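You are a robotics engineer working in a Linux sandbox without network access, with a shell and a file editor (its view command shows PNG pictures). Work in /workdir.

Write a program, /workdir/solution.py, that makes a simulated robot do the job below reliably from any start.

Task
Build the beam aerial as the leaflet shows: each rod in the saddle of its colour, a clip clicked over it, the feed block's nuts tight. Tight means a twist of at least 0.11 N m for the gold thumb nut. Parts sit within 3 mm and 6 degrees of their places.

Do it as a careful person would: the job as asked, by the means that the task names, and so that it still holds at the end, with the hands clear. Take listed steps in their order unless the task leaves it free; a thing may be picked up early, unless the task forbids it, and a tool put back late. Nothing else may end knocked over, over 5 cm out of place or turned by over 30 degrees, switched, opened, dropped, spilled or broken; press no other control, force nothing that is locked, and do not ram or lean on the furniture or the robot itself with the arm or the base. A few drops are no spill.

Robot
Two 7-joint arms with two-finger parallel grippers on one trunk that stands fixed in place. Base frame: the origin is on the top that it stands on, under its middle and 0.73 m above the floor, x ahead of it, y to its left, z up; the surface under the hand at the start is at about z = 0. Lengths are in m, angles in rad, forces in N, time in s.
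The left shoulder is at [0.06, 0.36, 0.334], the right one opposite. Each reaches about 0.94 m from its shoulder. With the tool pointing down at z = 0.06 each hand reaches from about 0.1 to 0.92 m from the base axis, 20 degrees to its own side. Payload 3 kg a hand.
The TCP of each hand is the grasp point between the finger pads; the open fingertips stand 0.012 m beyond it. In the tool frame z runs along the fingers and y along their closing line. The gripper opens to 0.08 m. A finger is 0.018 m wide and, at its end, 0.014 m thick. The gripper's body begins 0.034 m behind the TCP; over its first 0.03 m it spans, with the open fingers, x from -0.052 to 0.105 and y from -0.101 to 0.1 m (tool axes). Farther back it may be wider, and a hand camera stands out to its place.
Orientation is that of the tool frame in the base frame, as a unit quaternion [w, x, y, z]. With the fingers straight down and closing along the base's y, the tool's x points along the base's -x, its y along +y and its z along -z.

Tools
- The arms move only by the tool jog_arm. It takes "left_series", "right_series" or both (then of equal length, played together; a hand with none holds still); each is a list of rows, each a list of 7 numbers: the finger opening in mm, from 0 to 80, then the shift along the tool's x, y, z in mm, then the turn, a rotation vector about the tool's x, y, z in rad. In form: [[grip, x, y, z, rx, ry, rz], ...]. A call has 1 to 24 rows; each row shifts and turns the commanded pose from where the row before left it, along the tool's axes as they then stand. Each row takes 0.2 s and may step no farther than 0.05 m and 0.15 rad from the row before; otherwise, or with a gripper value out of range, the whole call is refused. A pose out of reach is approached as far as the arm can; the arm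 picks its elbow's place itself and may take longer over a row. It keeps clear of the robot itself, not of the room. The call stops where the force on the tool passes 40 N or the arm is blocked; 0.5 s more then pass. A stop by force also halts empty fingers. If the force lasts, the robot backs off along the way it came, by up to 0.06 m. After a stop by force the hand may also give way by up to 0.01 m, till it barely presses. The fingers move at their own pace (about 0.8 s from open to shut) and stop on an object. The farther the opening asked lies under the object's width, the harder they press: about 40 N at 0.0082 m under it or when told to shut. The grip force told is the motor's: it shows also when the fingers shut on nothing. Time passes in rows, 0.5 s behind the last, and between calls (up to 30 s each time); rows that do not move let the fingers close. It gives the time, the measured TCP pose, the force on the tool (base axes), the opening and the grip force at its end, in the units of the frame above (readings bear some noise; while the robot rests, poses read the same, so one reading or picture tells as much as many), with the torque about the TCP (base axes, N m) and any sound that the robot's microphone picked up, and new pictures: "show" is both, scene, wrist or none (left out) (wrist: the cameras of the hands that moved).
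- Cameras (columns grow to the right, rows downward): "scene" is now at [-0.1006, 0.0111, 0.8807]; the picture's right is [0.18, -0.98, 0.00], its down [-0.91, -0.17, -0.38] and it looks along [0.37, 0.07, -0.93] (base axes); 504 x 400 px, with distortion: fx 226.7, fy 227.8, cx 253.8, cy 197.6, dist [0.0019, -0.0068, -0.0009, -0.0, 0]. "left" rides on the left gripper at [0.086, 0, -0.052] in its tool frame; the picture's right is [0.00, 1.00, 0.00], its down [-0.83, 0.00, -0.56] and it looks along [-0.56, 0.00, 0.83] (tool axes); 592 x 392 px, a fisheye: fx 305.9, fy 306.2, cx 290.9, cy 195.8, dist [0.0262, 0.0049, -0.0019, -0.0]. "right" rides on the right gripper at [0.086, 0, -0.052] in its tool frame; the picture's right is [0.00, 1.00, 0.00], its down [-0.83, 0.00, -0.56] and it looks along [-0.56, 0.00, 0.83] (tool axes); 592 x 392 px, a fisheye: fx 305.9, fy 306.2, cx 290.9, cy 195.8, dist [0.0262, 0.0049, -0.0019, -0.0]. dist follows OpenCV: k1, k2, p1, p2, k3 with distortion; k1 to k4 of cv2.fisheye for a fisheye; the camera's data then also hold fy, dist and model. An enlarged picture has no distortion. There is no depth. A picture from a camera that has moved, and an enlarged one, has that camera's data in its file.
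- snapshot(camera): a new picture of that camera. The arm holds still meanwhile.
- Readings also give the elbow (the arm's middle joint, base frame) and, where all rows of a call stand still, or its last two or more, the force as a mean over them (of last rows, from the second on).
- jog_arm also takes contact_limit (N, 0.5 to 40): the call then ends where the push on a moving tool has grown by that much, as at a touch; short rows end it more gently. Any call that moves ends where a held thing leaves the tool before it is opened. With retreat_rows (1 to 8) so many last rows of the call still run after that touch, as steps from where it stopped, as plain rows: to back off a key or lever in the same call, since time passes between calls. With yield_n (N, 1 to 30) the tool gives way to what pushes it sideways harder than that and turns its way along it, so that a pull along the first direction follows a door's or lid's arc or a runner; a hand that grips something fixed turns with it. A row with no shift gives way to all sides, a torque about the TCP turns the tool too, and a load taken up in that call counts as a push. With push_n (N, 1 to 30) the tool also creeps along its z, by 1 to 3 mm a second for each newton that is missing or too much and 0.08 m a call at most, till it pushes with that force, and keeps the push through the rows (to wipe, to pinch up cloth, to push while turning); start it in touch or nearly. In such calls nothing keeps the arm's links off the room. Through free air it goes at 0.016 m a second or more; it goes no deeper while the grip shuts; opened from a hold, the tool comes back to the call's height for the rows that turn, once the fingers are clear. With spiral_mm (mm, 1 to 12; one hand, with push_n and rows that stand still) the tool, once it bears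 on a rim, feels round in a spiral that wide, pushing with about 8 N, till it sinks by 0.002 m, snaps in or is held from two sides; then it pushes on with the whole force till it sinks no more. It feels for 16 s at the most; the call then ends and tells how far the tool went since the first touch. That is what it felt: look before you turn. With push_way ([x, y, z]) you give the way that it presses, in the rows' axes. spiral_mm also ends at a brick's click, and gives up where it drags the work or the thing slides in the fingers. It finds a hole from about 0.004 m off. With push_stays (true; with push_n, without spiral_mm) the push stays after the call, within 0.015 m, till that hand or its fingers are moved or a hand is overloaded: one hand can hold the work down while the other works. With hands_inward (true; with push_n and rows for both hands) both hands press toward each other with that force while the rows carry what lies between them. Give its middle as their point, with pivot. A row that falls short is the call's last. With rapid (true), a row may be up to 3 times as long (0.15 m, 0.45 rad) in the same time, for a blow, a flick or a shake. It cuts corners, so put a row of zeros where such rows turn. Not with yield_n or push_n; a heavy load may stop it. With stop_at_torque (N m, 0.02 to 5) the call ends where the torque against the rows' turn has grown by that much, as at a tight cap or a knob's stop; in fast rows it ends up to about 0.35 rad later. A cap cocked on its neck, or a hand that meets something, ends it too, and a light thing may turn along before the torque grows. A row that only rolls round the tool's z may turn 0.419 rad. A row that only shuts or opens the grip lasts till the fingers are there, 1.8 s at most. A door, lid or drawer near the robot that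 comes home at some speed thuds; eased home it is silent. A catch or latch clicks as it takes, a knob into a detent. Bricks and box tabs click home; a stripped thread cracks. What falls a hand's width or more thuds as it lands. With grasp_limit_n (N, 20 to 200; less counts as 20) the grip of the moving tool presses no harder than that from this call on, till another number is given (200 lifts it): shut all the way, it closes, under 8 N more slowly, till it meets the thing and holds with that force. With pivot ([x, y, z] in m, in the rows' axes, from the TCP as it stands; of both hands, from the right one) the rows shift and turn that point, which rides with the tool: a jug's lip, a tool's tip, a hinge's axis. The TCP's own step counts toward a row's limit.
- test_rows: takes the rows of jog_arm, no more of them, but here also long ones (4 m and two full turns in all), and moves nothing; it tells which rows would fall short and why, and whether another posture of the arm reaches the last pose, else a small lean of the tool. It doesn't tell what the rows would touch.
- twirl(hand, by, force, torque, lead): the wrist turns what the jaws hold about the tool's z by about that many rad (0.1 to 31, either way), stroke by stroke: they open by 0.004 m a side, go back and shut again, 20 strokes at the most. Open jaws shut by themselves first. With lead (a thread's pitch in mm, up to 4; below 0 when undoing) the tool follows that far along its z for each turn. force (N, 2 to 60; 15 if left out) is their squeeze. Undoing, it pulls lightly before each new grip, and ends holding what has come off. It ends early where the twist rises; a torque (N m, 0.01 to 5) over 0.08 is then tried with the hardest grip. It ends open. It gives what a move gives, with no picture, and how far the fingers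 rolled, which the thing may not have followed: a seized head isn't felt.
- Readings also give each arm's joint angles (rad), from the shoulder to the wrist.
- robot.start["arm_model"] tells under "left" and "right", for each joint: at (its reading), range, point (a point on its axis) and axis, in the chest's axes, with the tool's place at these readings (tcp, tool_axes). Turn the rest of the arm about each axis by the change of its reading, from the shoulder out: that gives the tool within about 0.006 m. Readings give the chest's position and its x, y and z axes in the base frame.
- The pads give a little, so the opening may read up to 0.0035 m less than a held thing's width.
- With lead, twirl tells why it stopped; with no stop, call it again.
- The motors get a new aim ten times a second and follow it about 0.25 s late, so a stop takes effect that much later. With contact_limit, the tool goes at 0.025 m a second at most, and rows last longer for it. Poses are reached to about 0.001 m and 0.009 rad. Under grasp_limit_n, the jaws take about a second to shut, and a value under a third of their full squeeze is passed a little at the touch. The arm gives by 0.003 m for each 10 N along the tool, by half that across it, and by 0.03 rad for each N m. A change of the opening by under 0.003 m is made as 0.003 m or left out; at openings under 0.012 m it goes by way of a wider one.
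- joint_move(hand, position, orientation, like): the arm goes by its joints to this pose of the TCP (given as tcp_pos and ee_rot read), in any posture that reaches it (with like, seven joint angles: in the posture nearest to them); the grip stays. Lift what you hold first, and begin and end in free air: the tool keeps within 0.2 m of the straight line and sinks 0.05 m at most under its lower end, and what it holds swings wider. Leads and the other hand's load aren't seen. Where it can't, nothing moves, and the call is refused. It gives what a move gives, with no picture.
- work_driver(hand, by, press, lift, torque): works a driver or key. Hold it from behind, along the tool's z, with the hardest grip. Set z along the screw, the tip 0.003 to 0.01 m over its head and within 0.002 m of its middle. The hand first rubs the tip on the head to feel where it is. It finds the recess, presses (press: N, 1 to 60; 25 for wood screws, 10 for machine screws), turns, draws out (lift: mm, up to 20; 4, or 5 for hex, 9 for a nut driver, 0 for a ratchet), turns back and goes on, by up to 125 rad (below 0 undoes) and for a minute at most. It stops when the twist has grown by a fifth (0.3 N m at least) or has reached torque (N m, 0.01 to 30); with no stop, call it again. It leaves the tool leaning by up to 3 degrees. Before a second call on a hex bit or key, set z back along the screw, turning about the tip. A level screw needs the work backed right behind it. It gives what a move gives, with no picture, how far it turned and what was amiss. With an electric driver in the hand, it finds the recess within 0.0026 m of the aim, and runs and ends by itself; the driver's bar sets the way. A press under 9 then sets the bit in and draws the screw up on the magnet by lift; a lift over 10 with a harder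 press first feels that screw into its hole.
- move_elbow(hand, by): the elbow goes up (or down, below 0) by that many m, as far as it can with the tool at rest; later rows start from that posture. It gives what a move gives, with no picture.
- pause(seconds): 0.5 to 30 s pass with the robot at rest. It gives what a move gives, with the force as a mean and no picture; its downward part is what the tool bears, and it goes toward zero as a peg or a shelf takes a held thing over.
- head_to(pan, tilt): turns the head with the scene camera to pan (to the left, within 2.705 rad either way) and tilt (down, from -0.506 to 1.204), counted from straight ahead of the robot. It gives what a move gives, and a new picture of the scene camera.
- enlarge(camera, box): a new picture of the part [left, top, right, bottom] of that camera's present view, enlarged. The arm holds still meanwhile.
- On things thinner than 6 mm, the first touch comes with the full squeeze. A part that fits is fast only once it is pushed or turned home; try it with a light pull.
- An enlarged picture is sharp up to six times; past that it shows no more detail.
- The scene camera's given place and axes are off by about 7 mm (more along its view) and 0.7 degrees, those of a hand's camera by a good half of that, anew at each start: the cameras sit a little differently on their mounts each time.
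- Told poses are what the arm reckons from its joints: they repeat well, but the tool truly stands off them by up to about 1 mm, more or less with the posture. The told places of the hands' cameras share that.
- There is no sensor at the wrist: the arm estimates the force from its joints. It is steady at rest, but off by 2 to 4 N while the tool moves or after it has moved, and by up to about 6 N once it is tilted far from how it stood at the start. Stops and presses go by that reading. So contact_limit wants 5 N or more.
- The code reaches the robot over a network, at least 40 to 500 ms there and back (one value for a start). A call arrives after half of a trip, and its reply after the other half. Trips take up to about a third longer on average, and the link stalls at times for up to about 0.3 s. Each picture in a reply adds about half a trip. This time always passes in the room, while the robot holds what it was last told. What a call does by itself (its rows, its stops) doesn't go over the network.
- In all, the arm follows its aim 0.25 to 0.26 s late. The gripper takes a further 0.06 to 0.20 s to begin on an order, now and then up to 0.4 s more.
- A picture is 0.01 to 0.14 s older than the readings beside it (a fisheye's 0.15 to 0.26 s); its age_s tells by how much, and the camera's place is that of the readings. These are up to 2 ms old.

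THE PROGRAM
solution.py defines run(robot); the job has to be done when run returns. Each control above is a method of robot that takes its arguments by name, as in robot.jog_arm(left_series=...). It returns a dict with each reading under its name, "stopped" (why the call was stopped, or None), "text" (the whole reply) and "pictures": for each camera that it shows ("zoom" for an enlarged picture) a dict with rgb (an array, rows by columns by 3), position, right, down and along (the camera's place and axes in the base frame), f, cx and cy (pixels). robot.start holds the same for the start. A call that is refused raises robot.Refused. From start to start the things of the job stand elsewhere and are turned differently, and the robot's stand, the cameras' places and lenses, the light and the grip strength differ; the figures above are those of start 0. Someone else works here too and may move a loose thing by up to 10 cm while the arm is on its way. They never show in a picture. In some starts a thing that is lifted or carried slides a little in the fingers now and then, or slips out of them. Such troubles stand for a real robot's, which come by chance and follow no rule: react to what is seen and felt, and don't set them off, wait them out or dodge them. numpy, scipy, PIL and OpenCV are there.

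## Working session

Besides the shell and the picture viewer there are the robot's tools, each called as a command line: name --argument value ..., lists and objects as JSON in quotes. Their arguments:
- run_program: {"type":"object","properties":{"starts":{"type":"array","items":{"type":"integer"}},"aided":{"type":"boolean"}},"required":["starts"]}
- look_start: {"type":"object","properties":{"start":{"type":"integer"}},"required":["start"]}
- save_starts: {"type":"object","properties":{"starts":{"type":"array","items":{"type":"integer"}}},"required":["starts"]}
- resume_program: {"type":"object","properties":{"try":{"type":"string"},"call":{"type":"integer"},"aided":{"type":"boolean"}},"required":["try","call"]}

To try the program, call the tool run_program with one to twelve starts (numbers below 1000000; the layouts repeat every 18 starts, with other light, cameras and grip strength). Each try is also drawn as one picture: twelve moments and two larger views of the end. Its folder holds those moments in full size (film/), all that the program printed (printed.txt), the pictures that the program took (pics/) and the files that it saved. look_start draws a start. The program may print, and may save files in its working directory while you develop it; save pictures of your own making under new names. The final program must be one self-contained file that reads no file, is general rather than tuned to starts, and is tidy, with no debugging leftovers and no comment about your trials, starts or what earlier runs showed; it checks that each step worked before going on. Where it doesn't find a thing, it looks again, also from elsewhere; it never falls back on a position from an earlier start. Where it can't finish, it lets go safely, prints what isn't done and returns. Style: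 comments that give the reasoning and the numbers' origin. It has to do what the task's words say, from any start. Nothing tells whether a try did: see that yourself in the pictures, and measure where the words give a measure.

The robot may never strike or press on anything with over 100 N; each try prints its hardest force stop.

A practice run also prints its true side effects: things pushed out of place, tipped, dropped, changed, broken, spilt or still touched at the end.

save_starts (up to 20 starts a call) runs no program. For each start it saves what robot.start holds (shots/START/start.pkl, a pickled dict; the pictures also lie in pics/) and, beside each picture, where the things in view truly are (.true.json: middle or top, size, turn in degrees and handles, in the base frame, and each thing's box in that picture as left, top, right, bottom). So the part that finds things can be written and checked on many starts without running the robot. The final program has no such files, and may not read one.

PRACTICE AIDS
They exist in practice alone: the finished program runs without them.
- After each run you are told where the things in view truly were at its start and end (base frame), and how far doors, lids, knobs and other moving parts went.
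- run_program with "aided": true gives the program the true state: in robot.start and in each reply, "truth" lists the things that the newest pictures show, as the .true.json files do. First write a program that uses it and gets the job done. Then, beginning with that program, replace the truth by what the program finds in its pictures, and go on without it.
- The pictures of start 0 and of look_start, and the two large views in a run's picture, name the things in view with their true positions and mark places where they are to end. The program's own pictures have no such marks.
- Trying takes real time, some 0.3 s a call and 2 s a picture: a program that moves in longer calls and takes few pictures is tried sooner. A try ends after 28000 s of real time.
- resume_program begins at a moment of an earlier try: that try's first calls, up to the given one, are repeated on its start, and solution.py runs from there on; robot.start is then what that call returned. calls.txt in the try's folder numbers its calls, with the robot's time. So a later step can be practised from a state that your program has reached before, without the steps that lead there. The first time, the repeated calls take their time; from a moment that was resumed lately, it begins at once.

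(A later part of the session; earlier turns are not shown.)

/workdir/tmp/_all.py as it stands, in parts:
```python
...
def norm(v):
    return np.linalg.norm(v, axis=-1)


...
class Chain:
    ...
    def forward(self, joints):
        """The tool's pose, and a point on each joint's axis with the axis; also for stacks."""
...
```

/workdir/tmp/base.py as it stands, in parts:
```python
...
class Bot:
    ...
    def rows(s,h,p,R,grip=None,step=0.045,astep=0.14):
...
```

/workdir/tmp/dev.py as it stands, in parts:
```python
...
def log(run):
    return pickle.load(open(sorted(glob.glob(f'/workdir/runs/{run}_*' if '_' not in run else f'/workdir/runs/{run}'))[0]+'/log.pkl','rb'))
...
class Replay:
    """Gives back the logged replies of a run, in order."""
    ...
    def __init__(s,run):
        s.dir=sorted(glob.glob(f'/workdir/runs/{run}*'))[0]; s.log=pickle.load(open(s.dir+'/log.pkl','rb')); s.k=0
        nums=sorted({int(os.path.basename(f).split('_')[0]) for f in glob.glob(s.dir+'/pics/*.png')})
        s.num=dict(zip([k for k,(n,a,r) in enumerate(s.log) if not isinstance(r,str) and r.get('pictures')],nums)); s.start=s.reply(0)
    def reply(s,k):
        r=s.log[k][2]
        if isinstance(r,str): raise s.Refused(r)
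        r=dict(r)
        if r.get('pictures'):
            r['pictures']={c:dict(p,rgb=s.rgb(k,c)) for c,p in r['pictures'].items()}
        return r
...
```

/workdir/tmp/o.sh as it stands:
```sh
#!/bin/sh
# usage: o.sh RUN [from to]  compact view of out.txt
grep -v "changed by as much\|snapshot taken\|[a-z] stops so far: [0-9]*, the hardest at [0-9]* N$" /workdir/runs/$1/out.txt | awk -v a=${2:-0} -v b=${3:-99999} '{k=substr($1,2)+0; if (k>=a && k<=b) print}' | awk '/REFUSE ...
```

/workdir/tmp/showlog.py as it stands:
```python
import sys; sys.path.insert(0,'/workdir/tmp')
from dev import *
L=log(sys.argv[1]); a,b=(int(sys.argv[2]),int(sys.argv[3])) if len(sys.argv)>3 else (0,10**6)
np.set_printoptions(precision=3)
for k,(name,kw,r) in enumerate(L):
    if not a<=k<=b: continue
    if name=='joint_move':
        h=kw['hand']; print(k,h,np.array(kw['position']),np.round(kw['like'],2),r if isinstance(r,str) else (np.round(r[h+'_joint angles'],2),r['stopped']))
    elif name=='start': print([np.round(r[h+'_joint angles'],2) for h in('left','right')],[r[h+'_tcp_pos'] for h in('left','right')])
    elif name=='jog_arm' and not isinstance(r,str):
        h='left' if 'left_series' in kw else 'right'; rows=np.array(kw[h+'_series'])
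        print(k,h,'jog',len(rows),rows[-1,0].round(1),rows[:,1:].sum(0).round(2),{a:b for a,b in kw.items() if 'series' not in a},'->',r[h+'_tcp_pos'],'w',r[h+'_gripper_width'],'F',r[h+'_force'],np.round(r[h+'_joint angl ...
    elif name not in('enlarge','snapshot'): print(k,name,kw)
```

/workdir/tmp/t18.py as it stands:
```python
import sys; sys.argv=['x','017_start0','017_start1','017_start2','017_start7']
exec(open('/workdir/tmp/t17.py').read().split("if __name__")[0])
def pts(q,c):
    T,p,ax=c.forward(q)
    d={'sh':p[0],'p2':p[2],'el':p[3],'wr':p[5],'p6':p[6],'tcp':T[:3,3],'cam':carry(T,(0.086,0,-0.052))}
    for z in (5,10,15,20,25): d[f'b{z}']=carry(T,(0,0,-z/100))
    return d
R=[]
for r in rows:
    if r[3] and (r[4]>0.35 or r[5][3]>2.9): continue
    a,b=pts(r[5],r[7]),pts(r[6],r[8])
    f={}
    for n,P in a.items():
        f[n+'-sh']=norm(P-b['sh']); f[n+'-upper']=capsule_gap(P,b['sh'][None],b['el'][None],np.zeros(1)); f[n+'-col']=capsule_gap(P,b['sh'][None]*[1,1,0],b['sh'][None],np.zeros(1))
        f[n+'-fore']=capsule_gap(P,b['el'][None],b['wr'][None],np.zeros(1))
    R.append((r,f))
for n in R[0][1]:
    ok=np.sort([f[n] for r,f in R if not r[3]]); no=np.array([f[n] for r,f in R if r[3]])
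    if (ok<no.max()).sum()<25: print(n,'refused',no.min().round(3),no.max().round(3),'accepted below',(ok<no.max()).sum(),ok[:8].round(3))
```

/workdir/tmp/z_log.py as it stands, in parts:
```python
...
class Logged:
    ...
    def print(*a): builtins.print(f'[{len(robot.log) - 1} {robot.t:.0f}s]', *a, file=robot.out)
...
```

```bash
cd /workdir; export OMP_NUM_THREADS=1 OPENBLAS_NUM_THREADS=1; cat >> tmp/t18.py <<'E'
np.set_printoptions(precision=3)
ns=['wr-sh','wr-upper','p6-sh','p6-upper','b20-upper','b15-upper','b10-col','tcp-col','cam-col']
print(ns)
seen=set()
for r,f in sorted(R,key=lambda x:x[1]['p6-upper']):
    key=(r[3],tuple((r[5]*6).round()))
    if f['wr-upper']<0.3 and key not in seen: seen.add(key); print('NO' if r[3] else 'ok',r[0][-2:],r[1],r[2][0],np.array([f[n] for n in ns]),r[5].round(1),r[6][:4].round(1))
E
python3 tmp/t18.py | head -70
```

```text
sh-sh refused 0.72 0.72 accepted below 0 [0.72 0.72 0.72 0.72 0.72 0.72 0.72 0.72]
sh-col refused 0.72 0.72 accepted below 0 [0.72 0.72 0.72 0.72 0.72 0.72 0.72 0.72]
['wr-sh', 'wr-upper', 'p6-sh', 'p6-upper', 'b20-upper', 'b15-upper', 'b10-col', 'tcp-col', 'cam-col']
ok t7 1023 r [0.271 0.234 0.21  0.207 0.2   0.204 0.211 0.21  0.294] [ 1.3  0.4 -0.   1.8 -0.   0.9 -1.7] [ 0.8 -0.2 -0.1  1.2]
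ok t7 947 r [0.274 0.261 0.209 0.209 0.2   0.204 0.205 0.205 0.29 ] [ 1.3  0.3  0.   2.1 -0.   0.8 -1. ] [ 0.7 -0.2 -0.   1.2]
ok t2 674 l [0.279 0.276 0.21  0.21  0.208 0.205 0.205 0.205 0.28 ] [ 1.4  0.2  0.   2.1 -0.   0.8 -0.2] [-1.3 -0.2 -0.1  1.2]
ok t7 139 l [0.255 0.255 0.214 0.214 0.182 0.192 0.189 0.197 0.132] [ 1.7  0.3 -0.3  2.2  0.2  0.8  1.9] [-1.4 -0.2 -0.   1.2]
ok t2 119 l [0.256 0.256 0.216 0.216 0.233 0.219 0.185 0.139 0.238] [ 0.9  0.5  0.5  2.   0.5  0.6 -1.5] [-1.4 -0.2  0.   1.2]
ok t2 71 l [0.273 0.273 0.218 0.218 0.234 0.221 0.185 0.138 0.239] [ 0.8  0.5  0.6  2.2  0.4  0.2 -1.3] [-1.4 -0.2  0.   1.2]
ok t2 83 l [0.259 0.259 0.219 0.219 0.237 0.223 0.188 0.14  0.24 ] [ 1.   0.5  0.4  2.1  0.6  0.4 -1.4] [-1.4 -0.2  0.   1.2]
ok t2 94 l [0.29  0.29  0.219 0.219 0.238 0.223 0.188 0.14  0.239] [ 0.7  0.5  0.7  2.2  0.2  0.1 -1.3] [-1.4 -0.2  0.   1.2]
ok t2 130 l [0.262 0.262 0.222 0.222 0.247 0.229 0.193 0.141 0.239] [ 0.9  0.5  0.5  2.1  0.7  0.5 -1.2] [-1.4 -0.2  0.   1.2]
ok t7 393 l [0.284 0.284 0.223 0.223 0.196 0.204 0.196 0.196 0.27 ] [ 0.7  0.4  0.7  2.3 -0.5  0.6 -0.7] [-1.3 -0.2 -0.   1.2]
ok t1 155 r [0.268 0.268 0.224 0.224 0.198 0.205 0.198 0.198 0.135] [ 1.4  0.4 -0.   2.2  0.   0.6 -3.3] [-1.3 -0.2 -0.1  1.2]
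ok t1 263 r [0.267 0.267 0.225 0.225 0.198 0.206 0.198 0.198 0.274] [ 1.4  0.4 -0.   2.2  0.   0.6 -0.2] [-1.3 -0.2 -0.1  1.2]
ok t7 469 r [0.252 0.239 0.225 0.225 0.216 0.22  0.221 0.221 0.302] [ 1.3  0.5  0.   1.7 -0.   0.9 -1.9] [ 0.8 -0.2 -0.1  1.2]
ok t1 186 l [0.236 0.236 0.228 0.228 0.202 0.21  0.202 0.202 0.278] [ 1.2  0.6  0.1  1.8 -0.   0.8 -0.8] [-1.3 -0.2 -0.1  1.2]
ok t7 249 l [0.273 0.273 0.229 0.229 0.204 0.211 0.204 0.204 0.13 ] [ 0.6  0.6  0.7  1.9 -0.6  0.8 -3.5] [-1.3 -0.2 -0.1  1.2]
ok t1 163 l [0.237 0.237 0.229 0.229 0.203 0.211 0.203 0.203 0.279] [ 1.3  0.6  0.   1.8 -0.   0.8 -0.8] [-1.3 -0.2 -0.1  1.2]
ok t0 862 l [0.297 0.297 0.23  0.23  0.23  0.225 0.21  0.19  0.284] [ 0.8  0.4  0.6  2.2 -0.   0.5 -0.6] [-1.4 -0.2 -0.   1.2]
ok t2 680 r [0.261 0.256 0.231 0.231 0.228 0.227 0.227 0.227 0.311] [ 0.8  0.7  0.5  1.5 -0.4  1.  -1.7] [-1.3 -0.2 -0.1  1.2]
ok t0 42 l [0.268 0.263 0.234 0.234 0.231 0.23  0.23  0.23  0.313] [ 0.8  0.6  0.5  1.6 -0.4  1.  -1.7] [-1.3 -0.2 -0.1  1.2]
ok t2 137 l [0.28  0.28  0.238 0.238 0.257 0.242 0.219 0.181 0.28 ] [ 0.9  0.4  0.4  2.1  0.4  0.7 -1.5] [-1.4 -0.2  0.   1.2]
ok t1 492 r [0.258 0.258 0.239 0.239 0.211 0.22  0.208 0.219 0.209] [ 1.2  0.4  0.1  2.1  0.4  1.1 -2.6] [-1.3 -0.2 -0.1  1.2]
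NO t1 99 r [0.259 0.259 0.239 0.239 0.237 0.233 0.213 0.191 0.278] [ 0.8  0.8  0.6  1.6 -0.2  1.  -1.9] [-1.3 -0.2 -0.1  1.2]
ok t7 241 l [0.282 0.282 0.239 0.239 0.214 0.222 0.214 0.214 0.3  ] [ 1.4  0.3 -0.   2.2  0.   0.6 -0.7] [-1.3 -0.2 -0.1  1.2]
ok t7 270 l [0.275 0.275 0.243 0.243 0.22  0.226 0.22  0.22  0.157] [ 0.5  0.9  0.9  1.7 -0.8  1.  -3.6] [-1.3 -0.2 -0.1  1.2]
ok t0 652 l [0.293 0.293 0.244 0.244 0.208 0.221 0.22  0.235 0.193] [ 1.6  0.3 -0.2  2.3 -0.4  0.6  1.7] [-1.2 -0.2 -0.1  1.2]
ok t7 929 r [0.286 0.286 0.246 0.246 0.271 0.254 0.221 0.172 0.166] [ 1.6  0.4 -0.3  2.2 -1.8 -0.3 -0.6] [ 0.7 -0.2 -0.   1.2]
ok t2 144 l [0.253 0.253 0.248 0.248 0.224 0.231 0.224 0.224 0.301] [ 1.   0.7  0.3  1.6 -0.3  0.9 -1.9] [-1.4 -0.2  0.   1.2]
ok t7 261 l [0.277 0.277 0.248 0.248 0.252 0.245 0.223 0.197 0.293] [ 0.9  0.6  0.4  1.9  0.1  0.4 -1.7] [-1.3 -0.2 -0.1  1.2]
ok t2 149 l [0.263 0.263 0.249 0.249 0.224 0.231 0.224 0.224 0.156] [ 0.7  0.8  0.6  1.6 -0.5  0.9  1.3] [-1.4 -0.2  0.   1.2]
NO t1 476 r [0.252 0.252 0.25  0.25  0.237 0.238 0.207 0.217 0.222] [1.2 0.6 0.1 1.9 0.5 1.4 0.5] [-1.3 -0.2 -0.1  1.2]
NO t1 170 l [0.264 0.264 0.252 0.252 0.248 0.245 0.227 0.208 0.286] [ 0.9  0.7  0.4  1.6 -0.1  1.  -2.2] [-1.3 -0.2 -0.1  1.2]
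ok t1 100 r [0.285 0.284 0.252 0.252 0.266 0.255 0.242 0.219 0.31 ] [ 0.7  0.7  0.6  1.6 -0.2  1.  -1.9] [-1.3 -0.2 -0.1  1.2]
NO t1 114 r [0.267 0.267 0.254 0.254 0.254 0.249 0.23  0.207 0.295] [ 0.9  0.7  0.4  1.6 -0.1  1.  -2. ] [-1.3 -0.2 -0.1  1.2]
ok t1 104 r [0.278 0.278 0.255 0.255 0.26  0.253 0.237 0.214 0.304] [ 0.8  0.8  0.6  1.6 -0.2  1.  -1.9] [-1.3 -0.2 -0.1  1.2]
ok t1 108 r [0.278 0.278 0.255 0.255 0.26  0.253 0.238 0.216 0.305] [ 0.8  0.8  0.6  1.6 -0.2  1.  -1.9] [-1.3 -0.2 -0.1  1.2]
NO t1 193 l [0.271 0.271 0.257 0.257 0.258 0.253 0.232 0.209 0.167] [ 0.9  0.7  0.4  1.6 -0.1  1.1  0.9] [-1.3 -0.2 -0.1  1.2]
ok t1 499 r [0.293 0.293 0.257 0.257 0.234 0.241 0.235 0.238 0.239] [ 1.2  0.3  0.1  2.3  0.2  0.8 -2.5] [-1.3 -0.2 -0.1  1.2]
ok t7 57 r [0.278 0.277 0.259 0.259 0.294 0.272 0.233 0.174 0.256] [ 1.   0.3  0.4  2.2 -2.2  0.1 -3.4] [ 0.8 -0.2 -0.1  1.2]
ok t2 190 r [0.27  0.27  0.259 0.259 0.236 0.243 0.236 0.236 0.315] [ 0.8  0.8  0.6  1.6 -0.5  0.9 -1.8] [-1.3 -0.2 -0.1  1.2]
ok t1 485 r [0.269 0.269 0.261 0.261 0.255 0.253 0.223 0.227 0.23 ] [1.1 0.6 0.1 1.8 0.5 1.5 0.5] [-1.3 -0.2 -0.1  1.2]
ok t1 504 r [0.278 0.278 0.261 0.261 0.243 0.247 0.234 0.237 0.241] [ 1.2  0.4  0.1  2.1  0.3  1.1 -2.6] [-1.3 -0.2 -0.1  1.2]
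ok t1 167 l [0.273 0.273 0.265 0.265 0.256 0.256 0.245 0.233 0.323] [ 1.   0.7  0.3  1.6 -0.1  0.9 -1.7] [-1.3 -0.2 -0.1  1.2]
ok t1 133 r [0.284 0.284 0.265 0.265 0.283 0.269 0.238 0.196 0.288] [ 0.8  0.8  0.5  1.4  0.1  1.2 -2.1] [-1.3 -0.2 -0.1  1.2]
ok t1 481 r [0.273 0.273 0.265 0.265 0.263 0.259 0.224 0.219 0.223] [1.1 0.6 0.1 1.8 0.5 1.4 0.5] [-1.3 -0.2 -0.1  1.2]
ok t7 906 r [0.286 0.283 0.266 0.266 0.252 0.254 0.243 0.238 0.239] [1.2 0.4 0.1 2.  0.2 0.9 0.6] [ 0.7 -0.2 -0.   1.2]
ok t1 171 l [0.277 0.277 0.267 0.267 0.263 0.26  0.243 0.224 0.307] [ 0.9  0.7  0.4  1.6 -0.1  1.  -2.1] [-1.3 -0.2 -0.1  1.2]
ok t7 262 l [0.263 0.263 0.267 0.267 0.245 0.252 0.245 0.245 0.325] [ 1.2  0.6  0.   1.7 -0.   0.8 -2. ] [-1.3 -0.2 -0.1  1.2]
ok t1 198 l [0.287 0.287 0.268 0.268 0.278 0.268 0.251 0.225 0.178] [ 0.8  0.7  0.4  1.5 -0.   1.1  0.9] [-1.3 -0.2 -0.1  1.2]
ok t1 179 l [0.282 0.282 0.268 0.268 0.27  0.264 0.25  0.23  0.311] [ 0.9  0.7  0.4  1.6 -0.1  1.1 -2.2] [-1.3 -0.2 -0.1  1.2]
ok t1 66 l [0.288 0.288 0.269 0.269 0.271 0.266 0.246 0.223 0.181] [1.1 0.5 0.1 2.  0.3 0.9 1. ] [-1.3 -0.2 -0.1  1.2]
ok t0 449 l [0.282 0.282 0.27  0.27  0.248 0.254 0.248 0.248 0.298] [ 1.2  0.5 -0.   2.   0.   0.7 -2.4] [-1.3 -0.2 -0.1  1.2]
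ok t7 248 l [0.291 0.291 0.272 0.272 0.234 0.249 0.247 0.261 0.277] [ 0.8  0.5  0.4  2.  -0.3  0.9 -2.3] [-1.3 -0.2 -0.1  1.2]
ok t1 102 r [0.299 0.298 0.273 0.273 0.285 0.275 0.262 0.24  0.332] [ 0.7  0.8  0.6  1.5 -0.2  0.9 -1.9] [-1.3 -0.2 -0.1  1.2]
ok t1 106 r [0.299 0.298 0.274 0.274 0.284 0.275 0.262 0.241 0.332] [ 0.7  0.8  0.6  1.5 -0.2  1.1 -1.9] [-1.3 -0.2 -0.1  1.2]
ok t1 483 r [0.288 0.288 0.274 0.274 0.273 0.269 0.24  0.238 0.24 ] [1.  0.6 0.2 1.8 0.4 1.5 0.5] [-1.3 -0.2 -0.1  1.2]
ok t1 194 l [0.286 0.286 0.276 0.276 0.276 0.271 0.251 0.228 0.185] [ 0.9  0.8  0.4  1.6 -0.1  1.1  0.9] [-1.3 -0.2 -0.1  1.2]
NO t1 47 l [0.268 0.262 0.277 0.277 0.273 0.273 0.273 0.273 0.345] [ 1.   1.2  0.7  0.7 -0.7  1.4 -2.5] [-1.3 -0.2 -0.1  1.2]
ok t1 165 l [0.284 0.284 0.277 0.277 0.267 0.267 0.263 0.26  0.342] [ 1.   0.6  0.2  1.7 -0.1  0.8 -1.2] [-1.3 -0.2 -0.1  1.2]
NO t7 416 l [0.271 0.265 0.277 0.277 0.274 0.274 0.274 0.274 0.36 ] [ 1.1  0.9  0.3  1.1 -0.2  1.2 -1.8] [-1.3 -0.2 -0.   1.2]
NO t7 438 l [0.271 0.265 0.277 0.277 0.274 0.274 0.274 0.274 0.221] [ 1.1  0.9  0.3  1.1 -0.2  1.2  0.5] [-1.3 -0.2 -0.   1.2]
ok t1 183 l [0.288 0.288 0.278 0.278 0.277 0.273 0.256 0.235 0.316] [ 0.9  0.7  0.4  1.6 -0.1  1.  -2.2] [-1.3 -0.2 -0.1  1.2]
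ok t2 57 l [0.296 0.296 0.279 0.279 0.325 0.299 0.245 0.172 0.151] [1.1 1.1 0.1 0.9 0.7 1.4 0.9] [-1.4 -0.2  0.   1.2]
ok t1 487 r [0.292 0.292 0.281 0.281 0.284 0.278 0.242 0.231 0.234] [1.1 0.6 0.1 1.8 0.5 1.4 0.5] [-1.3 -0.2 -0.1  1.2]
ok t1 206 l [0.294 0.294 0.282 0.282 0.287 0.28  0.26  0.235 0.188] [ 0.8  0.8  0.4  1.5 -0.1  1.1  0.9] [-1.3 -0.2 -0.1  1.2]
ok t2 147 l [0.283 0.283 0.282 0.282 0.288 0.28  0.259 0.232 0.178] [1.  0.8 0.2 1.4 0.1 1.1 0.9] [-1.4 -0.2  0.   1.2]
ok t1 169 l [0.29  0.29  0.283 0.283 0.278 0.276 0.259 0.241 0.327] [ 0.9  0.7  0.4  1.6 -0.1  1.  -2. ] [-1.3 -0.2 -0.1  1.2]
ok t2 138 l [0.275 0.274 0.284 0.284 0.228 0.253 0.263 0.304 0.273] [ 1.3  0.4 -0.   2.1 -0.   1.3 -2.7] [-1.4 -0.2  0.   1.2]
```

```bash
cd /workdir; export OMP_NUM_THREADS=1 OPENBLAS_NUM_THREADS=1; cat > tmp/t18.py <<'E'
import sys; sys.argv=['x','017_start0','017_start1','017_start2','017_start7']
exec(open('/workdir/tmp/t17.py').read().split("if __name__")[0])
R=[]
for r in rows:
    if r[3] and (r[4]>0.35 or r[5][3]>2.9): continue
    T,p,a=r[7].forward(r[5]); To,po,ao=r[8].forward(r[6])
    if norm(p[5]-po[0])<0.36: R.append((r[3],p,a,po,ao,r))
no=np.array([x[0] for x in R]); print(len(R),no.sum())
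P=np.array([x[1] for x in R]);A=np.array([x[2] for x in R]);PO=np.array([x[3] for x in R]);AO=np.array([x[4] for x in R])
res=[]
for u in np.arange(-0.12,0.121,0.02):
  for w in np.arange(-0.1,0.101,0.025):
    for s in np.arange(-0.12,0.121,0.02):
      for t in (-0.1,-0.05,0,0.05,0.1):
        for sym in (0,1):
            X=P[:,5]+u*A[:,5]+w*A[:,4]
            d=norm(X-(PO[:,0]+s*AO[:,1]+t*AO[:,2]))
            if sym: d=np.minimum(d,norm(X-(PO[:,0]-s*AO[:,1]+t*AO[:,2])))
            res.append((((d[~no]<d[no].max()).sum()),round(u,3),round(w,3),round(s,3),t,sym,d[no].min().round(3),d[no].max().round(3),d[~no].min().round(3)))
for x in sorted(res)[:12]: print(x)
E
python3 tmp/t18.py | sed 's/np.float64//g; s/np.int64//g'
```

```text
568 226
((5), (0.0), (-0.0), (-0.1), 0, 1, (0.167), (0.179), (0.162))
((5), (0.0), (-0.0), (0.1), 0, 1, (0.167), (0.179), (0.162))
((7), (0.0), (-0.0), (-0.08), 0, 1, (0.184), (0.197), (0.175))
((7), (0.0), (-0.0), (0.08), 0, 1, (0.184), (0.197), (0.175))
((8), (-0.02), (0.025), (-0.06), -0.05, 1, (0.217), (0.226), (0.203))
((8), (-0.02), (0.025), (0.06), -0.05, 1, (0.217), (0.226), (0.203))
((9), (-0.02), (0.025), (-0.08), -0.05, 1, (0.199), (0.211), (0.183))
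((9), (-0.02), (0.025), (0.08), -0.05, 1, (0.199), (0.211), (0.183))
((9), (0.0), (-0.0), (-0.06), 0, 1, (0.203), (0.215), (0.189))
((9), (0.0), (-0.0), (0.06), 0, 1, (0.203), (0.215), (0.189))
((9), (0.02), (-0.025), (-0.1), 0.05, 1, (0.184), (0.193), (0.17))
((9), (0.02), (-0.025), (0.1), 0.05, 1, (0.184), (0.193), (0.17))
```

```bash
cd /workdir; cat tmp/sheet.py; cat > tmp/pics.py <<'E'
import sys; sys.path.insert(0,'/workdir/tmp')
from dev import *
# usage: pics.py out.png RUN:k RUN:k ...   pictures of these log entries
ims=[]; R={}
for a in sys.argv[2:]:
    run,k=a.split(':'); k=int(k)
    r=R.setdefault(run,None) or Replay(run); R[run]=r
    for c,p in r.reply(k)['pictures'].items():
        im=p['rgb'][...,::-1].copy(); s=480/im.shape[0]; im=cv2.resize(im,None,fx=s,fy=s,interpolation=cv2.INTER_AREA)
        cv2.putText(im,a[-12:],(5,20),0,0.6,(0,255,255),2); ims.append(im)
W=1450; rows=[[]]
for im in ims:
    if sum(i.shape[1] for i in rows[-1])+im.shape[1]>W: rows.append([])
    rows[-1].append(im)
cv2.imwrite(sys.argv[1],np.vstack([np.hstack(r+[np.zeros((480,W-sum(i.shape[1] for i in r),3),np.uint8)]) for r in rows]))
E
python3 tmp/pics.py tmp/a.png 017_start1:468 017_start1:645 017_start1:664 017_start1:671 017_start7:110 017_start7:127; tmp/o.sh 017_start7 125 128;  tmp/o.sh 017_start2 478 492
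```

```text
import sys,cv2,numpy as np,glob,os
def sheet(ims,out,cols=3,size=None,labels=None):
    H=max(i.shape[0] for i in ims); W=max(i.shape[1] for i in ims)
    t=[]
    for k,i in enumerate(ims):
        c=np.zeros((H,W,3),np.uint8); c[:i.shape[0],:i.shape[1]]=i
        if size: c=cv2.resize(c,(size,int(size*H/W)),interpolation=cv2.INTER_AREA)
        if labels: cv2.putText(c,str(labels[k]),(3,16),0,0.55,(0,255,255),2)
        t.append(c)
    while len(t)%cols: t.append(np.zeros_like(t[0]))
    cv2.imwrite(out,np.vstack([np.hstack(t[i:i+cols]) for i in range(0,len(t),cols)]))
if __name__=='__main__':
    run=glob.glob(f'/workdir/runs/{sys.argv[1]}_*')[0]; fs=sorted(glob.glob(run+'/pics/*.png'))
    a,b,cols=int(sys.argv[2]),int(sys.argv[3]),int(sys.argv[4]); size=int(sys.argv[5]) if len(sys.argv)>5 else None
    fs=fs[a:b]; print([os.path.basename(f) for f in fs])
    sheet([cv2.imread(f) for f in fs],'/workdir/tmp/a.png',cols,size,[os.path.basename(f)[:-4] for f in fs])
[125 377s] . jog_arm stopped in row 6 (left hand): the held thing left the tool; 
[125 377s] red rod: the part slipped out of the fingers
[125 377s] MOVE clip left [ 0.136 -0.149 0.008 ] 0.51 [ 0.390 -0.262 0.008 ] [ 0.118 0.073 -0.990]
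[127 381s] examine clip left 0.0 False
[128 381s] red rod: the clip part isn't where it was seen
[128 381s] MOVE clip left [ 0.114 -0.170 0.008 ] 0.91 [ 0.425 -0.073 0.008 ] [-0.102 -0.237 -0.965]
[479 968s] boom 0.66 [-0.127 0.347 0.323] -0.028
[479 968s] grip 0.88 [-0.092 -0.750 -0.527] [-0.093 0.436 -0.056] | slid 0.88 [ 0.057 -0.763 -0.598] [-0.114 0.679 -0.029]
[479 968s] in place blue [0.8, 0.85] [-0.124 0.12 0.515] 2.2
[480 971s] lowered clip -0.6 [0.187 0.150]
[485 980s] . jog_arm heard: pop | stops so far: 1, the hardest at 40 N
[489 988s] set down [ 0.042 -0.510 -2.8 ]
[491 991s] clip on the blue rod: the clip doesn't click
[491 991s] MOVE clip right seat 0.07 [ 0.579 -0.477 0.010] [-0. -0. -1.]
[492 991s] examine clip right 0.64 (([ 0.832, -0.603, 0. ]), ([0., 0., 1.]))
[492 991s] MOVE clip right seat 0.07 [ 0.580 -0.477 0.010] [-0. -0. -1.]
```

View /workdir/tmp/a.png

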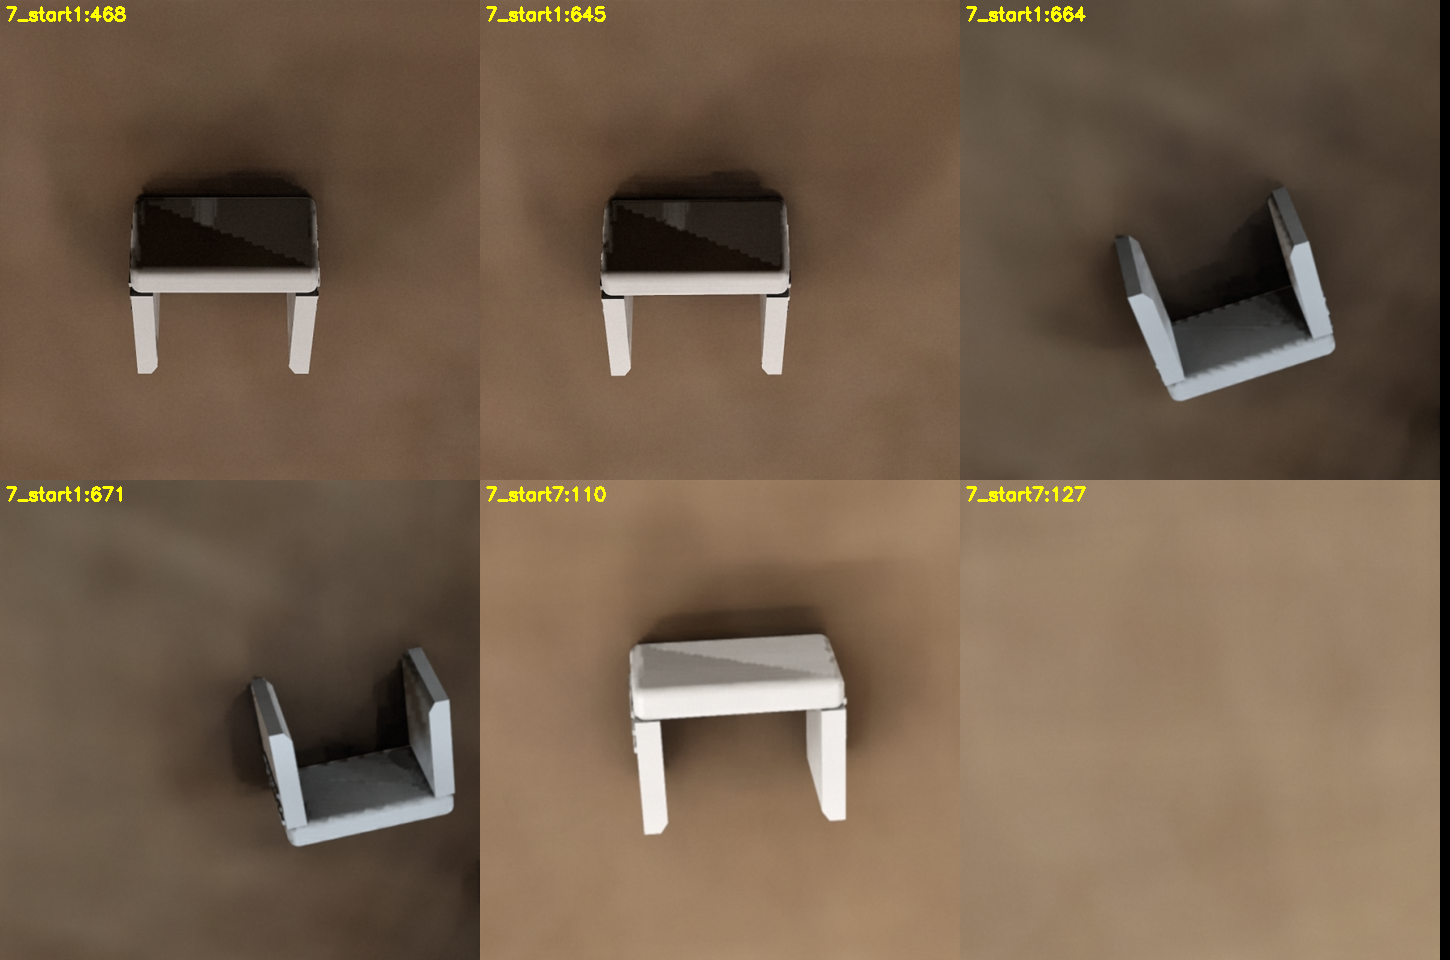

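```bash
cd /workdir; grep -n "^\[48[0-5] " runs/017_start2/out.txt | cut -c1-150; python3 tmp/showlog.py 017_start2 480 485 | cut -c1-200; tmp/o.sh 017_start0 0 120 | grep -v "examine\|set down" | cut -c1-120; tmp/o.sh 017_start0 190 300 | grep -v "examine\|set down" | cut -c1-120; tmp/o.sh 017_start2 670 700| cut -c1-150
```

```text
555:[480 971s]    . jog_arm heard: snap | stops so far: 1, the hardest at 40 N | stopped in row 10 (right hand): the force on the tool changed by as m
556:[480 971s]   lowered clip -0.6 [0.1874 0.1506]
557:[481 974s]    . jog_arm stops so far: 1, the hardest at 40 N
558:[482 975s]    . jog_arm stops so far: 1, the hardest at 40 N
559:[483 978s]    . jog_arm stops so far: 1, the hardest at 40 N
560:[484 979s]    . jog_arm stops so far: 1, the hardest at 40 N
561:[485 980s]    . jog_arm heard: pop | stops so far: 1, the hardest at 40 N
480 right jog 10 0.0 [ 0.48  1.39 26.62  0.   -0.01  0.  ] {'contact_limit': 6} -> [0.3806, -0.2258, 0.0731] w 0.0264 F [2.8, 0.9, -2.2] [ 0.36  0.08  0.03  2.88 -0.04  0.18  0.42] stopped in row 10 (
481 right jog 8 0.0 [0. 0. 0. 0. 0. 0.] {'push_n': 22} -> [0.3807, -0.2258, 0.073] w 0.0264 F [-5.0, -2.3, 21.7] [ 0.36  0.08  0.03  2.88 -0.04  0.18  0.43] 
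482 right jog 3 0.0 [-0.  -0.  -6.1  0.   0.   0. ] {} -> [0.3807, -0.2258, 0.073] w 0.0264 F [-0.1, 0.0, 4.9] [ 0.36  0.08  0.03  2.88 -0.04  0.18  0.43] 
483 right jog 8 0.0 [0. 0. 0. 0. 0. 0.] {'push_n': 30} -> [0.3807, -0.2258, 0.0729] w 0.0264 F [-6.7, -2.8, 28.7] [ 0.36  0.08  0.03  2.88 -0.05  0.17  0.43] 
484 right jog 3 0.0 [ 0.  -0.  -8.5  0.   0.   0. ] {} -> [0.3807, -0.2258, 0.0729] w 0.0264 F [-0.5, 0.1, 6.5] [ 0.36  0.08  0.03  2.88 -0.05  0.17  0.44] 
485 right jog 2 0.0 [ -0.62  -0.12 -62.49   0.     0.     0.  ] {} -> [0.3811, -0.2258, 0.134] w 0.0264 F [-0.3, -0.1, 0.4] [ 0.35 -0.17  0.05  2.9   0.01  0.4   0.39] 
[34 63s] found block 0.41 [0.436 0.116 0.007 ] [0. 0. 1.]
[34 63s] found red 0.66 [0.312 0.351 0.006] [0. 0. 1.]
[34 63s] found green 0.53 [0.413 0.517 0.006] [0. 0. 1.]
[34 63s] found blue 0.69 [ 0.201 -0.075 0.006] [0. 0. 1.]
[34 63s] found purple 0.63 [0.336 0.186 0.006] [0. 0. 1.]
[34 63s] found nut 0.73 [ 0.346 -0.066 0.006] [0. 0. 1.]
[34 63s] found nut 0.53 [0.246 0.063 0.006] [0. 0. 1.]
[34 63s] found clip 0.71 [ 0.505 -0.056 0.008 ] [0. 1. 0.]
[34 63s] found clip 0.66 [0.227 0.125 0.008 ] [0. 1. 0.]
[34 63s] found clip 0.64 [ 0.266 -0.015 0.007] [0. 1. 0.]
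[34 63s] found clip 0.62 [ 0.355 -0.020 0.007] [0. 1. 0.]
[34 63s] found clip 0.58 [0.453 0.313 0.007] [0. 1. 0.]
[34 63s] found clip 0.36 [-0.076 0.513 0.013] [-1. 0. 0.]
[65 191s] MOVE purple left [0.550 0.376 0.006] 2.9 [0.336 0.186 0.006] [ 0.170 -0.545 -0.821 ]
[68 208s] MOVE purple left [0.550 0.376 0.006] 2.38 [0.334 0.187 0.006] [ 0.170 -0.544 -0.821 ]
[72 221s] grasp purple 0.004 0.007 [-0.386 0.228 0.050]
 (1 refusals)
[81 237s] MOVE nut left [ 0.189 -0.163 0.006] 0.49 [ 0.346 -0.066 0.006] [ 0.258 0. -0.965]
[84 249s] MOVE nut left [ 0.189 -0.163 0.006] -0.14 [ 0.345 -0.065 0.006] [ 0.258 0. -0.965]
[88 259s] grasp nut 0.016 0.017 [-0.501 0.405 0.150]
[94 269s] MOVE clip left [0.490 0.496 0.007] 0.41 [ 0.266 -0.015 0.007] [ 0.134 0.036 -0.990]
[96 272s] MOVE clip left [0.490 0.496 0.007] 0.06 [ 0.264 -0.014 0.007] [ 0.133 0.038 -0.990]
[100 279s] grasp clip 0.027 0.027 [-0.22 0.466 0.373]
[106 292s] MOVE clip left [0.430 0.406 0.007] 2.12 [ 0.355 -0.020 0.007] [ 0.471 -0.115 -0.874]
[109 300s] MOVE clip left [0.430 0.406 0.007] 1.89 [ 0.354 -0.020 0.007] [ 0.468 0.028 -0.882]
[111 305s] MOVE clip left [0.430 0.406 0.007] 1.76 [ 0.353 -0.020 0.007] [ 0.468 0.027 -0.882]
[115 314s] grasp clip 0.019 0.020 [-0.243 0.359 -0.055]
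[120 330s] . joint_move stopped (left hand): the held thing left the tool; 
[120 330s] feed block: the part slipped out of the fingers
[120 330s] MOVE block left [0.430 0.406 0.007 ] 0.26 [0.436 0.116 0.007 ] [-0. 0. -1.]
[190 732s] . twirl fingers rolled: 14.992 | strokes: 7
[191 770s] . twirl fingers rolled: 8.203 | strokes: 5 | stopped: the twist at the wrist rose to the torque asked for
[194 772s] boom 0.68 [0.323 0.142 0.112] -0.111
[194 772s] in place nut [0.75, 0.76] [-0.537 -0.099 -0.369] 1.5
[194 772s] BUILT thumb nut 2
[194 772s] MOVE red left [ 0.189 -0.163 0.006] 0.69 [0.312 0.351 0.006] [-0.305 0.049 -0.951]
[196 778s] MOVE red left [ 0.189 -0.163 0.006] 0.19 [0.311 0.350 0.006] [-0.304 0.050 -0.951]
[200 786s] red rod: the hand didn't get down to the part
[200 786s] MOVE red left [ 0.189 -0.163 0.006] 0.19 [0.311 0.350 0.006] [-0.304 0.050 -0.951]
[201 786s] MOVE red left [ 0.189 -0.163 0.006] 0.19 [0.311 0.349 0.006] [-0.305 0.049 -0.951]
[205 794s] red rod: the hand didn't get down to the part
[205 794s] MOVE red right [0.13 0.136 0.006] 0.75 [0.311 0.349 0.006] [-0.255 0.041 -0.965]
[209 808s] MOVE red right [0.13 0.136 0.006] -0.19 [0.311 0.350 0.006] [-0.255 0.041 -0.965]
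[213 817s] red rod: the hand didn't get down to the part
[213 817s] MOVE red right [0.13 0.136 0.006] -0.19 [0.311 0.350 0.006] [-0.255 0.041 -0.965]
[214 817s] MOVE red right [0.13 0.136 0.006] -0.19 [0.312 0.350 0.006] [-0.255 0.041 -0.965]
[218 826s] red rod: the hand didn't get down to the part
[218 826s] MOVE red right [ 0.549 -0.313 0.006] 0.46 [0.312 0.350 0.006] [-0.305 0.049 -0.951]
[220 832s] MOVE red right [ 0.549 -0.313 0.006] -0.15 [0.311 0.350 0.006] [-0.305 0.048 -0.951]
[224 840s] red rod: the hand didn't get down to the part
[224 840s] MOVE red right [ 0.549 -0.313 0.006] -0.15 [0.311 0.350 0.006] [-0.305 0.048 -0.951]
[225 840s] MOVE red right [ 0.549 -0.313 0.006] -0.15 [0.312 0.350 0.006] [-0.305 0.049 -0.951]
[229 848s] red rod: the hand didn't get down to the part
[229 848s] MOVE red right [ 0.549 -0.313 0.006] 0.74 [0.312 0.350 0.006] [-0.255 0.041 -0.965]
[231 855s] MOVE red right [ 0.549 -0.313 0.006] 0.14 [0.312 0.350 0.006] [-0.255 0.041 -0.965]
[235 864s] grasp red 0.004 0.007 [-0.211 -0.083 -0.349]
[242 880s] MOVE red right seat 0.14 [ 0.549 -0.313 0.006] [-0. 0. -1.]
[244 882s] MOVE red right seat -0.19 [ 0.550 -0.314 0.006] [-0. 0. -1.]
[248 888s] grasp red 0.013 0.014 [-0.368 -0.015 -0.5 ]
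[253 898s] boom 0.53 [ 0.161 -0.333 -0.065] 0.039
[253 898s] grip 0.78 [-0.576 0.935 0.090] [0.074 2.047 0.271] | slid 0.68 [-6.988 0.842 6.062 ] [-0.086 -0.249 0.154]
[254 902s] lowered red 0.5 [0.417 0.455]
[257 904s] boom 0.54 [-0.074 -0.064 0.138] 0.072
[257 904s] in place red [0.79, 0.75] [-0.421 -0.522 0.215] 1.3
[257 904s] BUILT red rod
[260 910s] found clip 0.54 [ 0.267 -0.225 0.008 ] [0. 1. 0.]
[691 1829s] clip on the purple rod: the part isn't to be found
[691 1829s] clip on the purple rod: no way for the right arm
[691 1829s] clip on the purple rod: no way for the right arm
[691 1829s] clip on the purple rod: no way for the right arm
[691 1829s] Stopped: no way for the right arm
[691 1829s] Not done: clip on the purple rod
```

```bash
cd /workdir; python3 tmp/showlog.py 017_start0 197 200 | cut -c1-220;python3 tmp/showlog.py 017_start0 210 213 | cut -c1-220; python3 tmp/showlog.py 017_start0 232 235 | cut -c1-220; python3 tmp/showlog.py 017_start2 684 691 | cut -c1-220; tmp/o.sh 017_start2 640 690| cut -c1-150;  python3 tmp/pics.py tmp/a.png 017_start0:26 017_start0:196 017_start0:209 017_start0:37 017_start0:39 2>&1 | tail -1; python3 - <<'E'
import sys; sys.path.insert(0,'tmp')
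from dev import *
L=log('017_start0'); print([(k,n) for k,(n,a,r) in enumerate(L) if n in('snapshot','head_to') and k<70])
E
```

```text
197 left jog 1 24.0 [0. 0. 0. 0. 0. 0.] {} -> [0.3212, 0.3503, 0.1293] w 0.024 F [-0.1, 0.4, -0.7] [-0.53 -0.33  0.67  2.94  0.25  0.79 -0.28] 
198 left jog 5 24.0 [-27.27  -1.78  84.06  -0.     0.     0.  ] {} -> [0.3215, 0.349, 0.0412] w 0.024 F [-0.7, -0.2, 0.3] [-0.68  0.15  0.63  2.91 -0.36  0.44  0.16] 
199 left jog 3 24.0 [ 0.  0. 25.  0.  0.  0.] {'contact_limit': 8} -> [0.3183, 0.3495, 0.0303] w 0.024 F [1.0, 0.1, 1.5] [-0.64  0.21  0.56  2.9  -0.47  0.41  0.23] stopped in row 3 (left hand): the force 
200 left jog 6 24.0 [ 27.84  -0.41 -95.09  -0.     0.     0.01] {} -> [0.3202, 0.348, 0.1295] w 0.024 F [-2.2, -0.5, -0.3] [-0.55 -0.34  0.7   2.94  0.27  0.8  -0.3 ] 
210 right jog 1 24.0 [0. 0. 0. 0. 0. 0.] {} -> [0.3191, 0.347, 0.1293] w 0.0242 F [-0.3, -1.3, -1.9] [ 1.11  0.94  0.08  1.15  0.21  1.13 -1.91] 
211 right jog 5 24.0 [22.91 -1.66 84.76 -0.   -0.   -0.  ] {} -> [0.3197, 0.3483, 0.0411] w 0.0242 F [-1.2, 0.6, 1.2] [ 1.11  1.1   0.1   1.09  0.2   1.03 -1.93] 
212 right jog 3 24.0 [ 0.  0. 25. -0. -0.  0.] {'contact_limit': 8} -> [0.317, 0.3503, 0.03] w 0.0244 F [0.3, -0.5, 2.4] [ 1.11  1.12  0.1   1.09  0.19  1.01 -1.93] stopped in row 3 (right hand): the force
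213 right jog 6 24.0 [-22.71   0.94 -96.46  -0.01  -0.    -0.  ] {} -> [0.3194, 0.348, 0.1288] w 0.0242 F [0.3, 0.5, 0.5] [ 1.09  0.95  0.12  1.14  0.17  1.13 -1.9 ] 
232 right jog 1 18.0 [0. 0. 0. 0. 0. 0.] {} -> [0.3443, 0.3442, 0.1292] w 0.0183 F [-0.3, 0.4, -1.2] [ 1.07  0.98  0.11  1.08  0.18  1.17 -1.92] 
233 right jog 5 18.0 [23.37 -1.41 84.65  0.   -0.    0.  ] {} -> [0.3454, 0.3454, 0.0417] w 0.0183 F [-0.1, -1.0, -0.2] [ 1.09  1.14  0.08  1.01  0.2   1.08 -1.96] 
234 right jog 3 18.0 [ 0.  0. 25.  0.  0. -0.] {'contact_limit': 8} -> [0.3383, 0.3463, 0.0169] w 0.0183 F [0.2, -0.1, -0.1] [ 1.09  1.18  0.09  1.    0.2   1.05 -1.96] 
235 right jog 1 0.0 [0. 0. 0. 0. 0. 0.] {} -> [0.3384, 0.3462, 0.0167] w 0.0046 F [0.4, 0.0, 0.4] [ 1.09  1.18  0.09  1.    0.2   1.05 -1.96] 
685 right [0.48  0.106 0.19 ] [ 0.84  0.4   0.    1.9  -0.    0.84  0.84] (array([ 0.82,  0.4 ,  0.02,  1.9 , -0.01,  0.84,  0.85]), None)
687 right [ 0.38  -0.394  0.19 ] [ 0.78 -0.74 -1.04  2.89 -0.84  0.89 -1.08] (array([ 0.75, -0.71, -1.01,  2.89, -0.81,  0.87, -1.1 ]), None)
689 right [ 0.033 -0.245  0.571] [ 2.73 -1.18 -0.18  2.22 -0.23  2.28  0.46] (array([ 1.9 , -1.14,  0.04,  2.25, -0.11,  2.15, -0.21]), None)
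690 right [-0.22  -0.093  0.19 ] [ 1.92 -0.26  0.5   2.75  0.21  0.64  1.44] (array([ 1.86, -0.27,  0.56,  2.74,  0.23,  0.64,  1.43]), None)
[640 1530s] lowered nut -0.6 [ 0.012 -0.299]
[641 1590s] . twirl stops so far: 1, the hardest at 40 N | fingers rolled: 14.992 | strokes: 7
[642 1650s] . twirl stops so far: 1, the hardest at 40 N | fingers rolled: 14.992 | strokes: 7
[643 1687s] . twirl stops so far: 1, the hardest at 40 N | fingers rolled: 8.203 | strokes: 5 | stopped: the twist at the wrist rose to the torque ask
[646 1690s] boom 0.69 [ 0.191 1.020 -0.204] -0.106
[646 1690s] in place nut [0.75, 0.76] [-0.823 0.227 -0.502] 0.8
[646 1690s] BUILT thumb nut 2
[(4, 'head_to'), (26, 'head_to'), (37, 'snapshot'), (39, 'snapshot'), (41, 'snapshot'), (43, 'snapshot'), (45, 'snapshot'), (47, 'snapshot'), (49, 'snapshot'), (51, 'snapshot'), (53, 'snapshot'), (55, 'snapshot'), (58, 'snapshot'), (60, 'snapshot'), (62, 'snapshot'), (65, 'snapshot')]
```

```bash
cd /workdir; python3 tmp/pics.py tmp/a.png 017_start0:26 017_start0:196 017_start0:209 017_start0:37 017_start0:39 017_start0:41 017_start0:43
```

```text
(no output)
```

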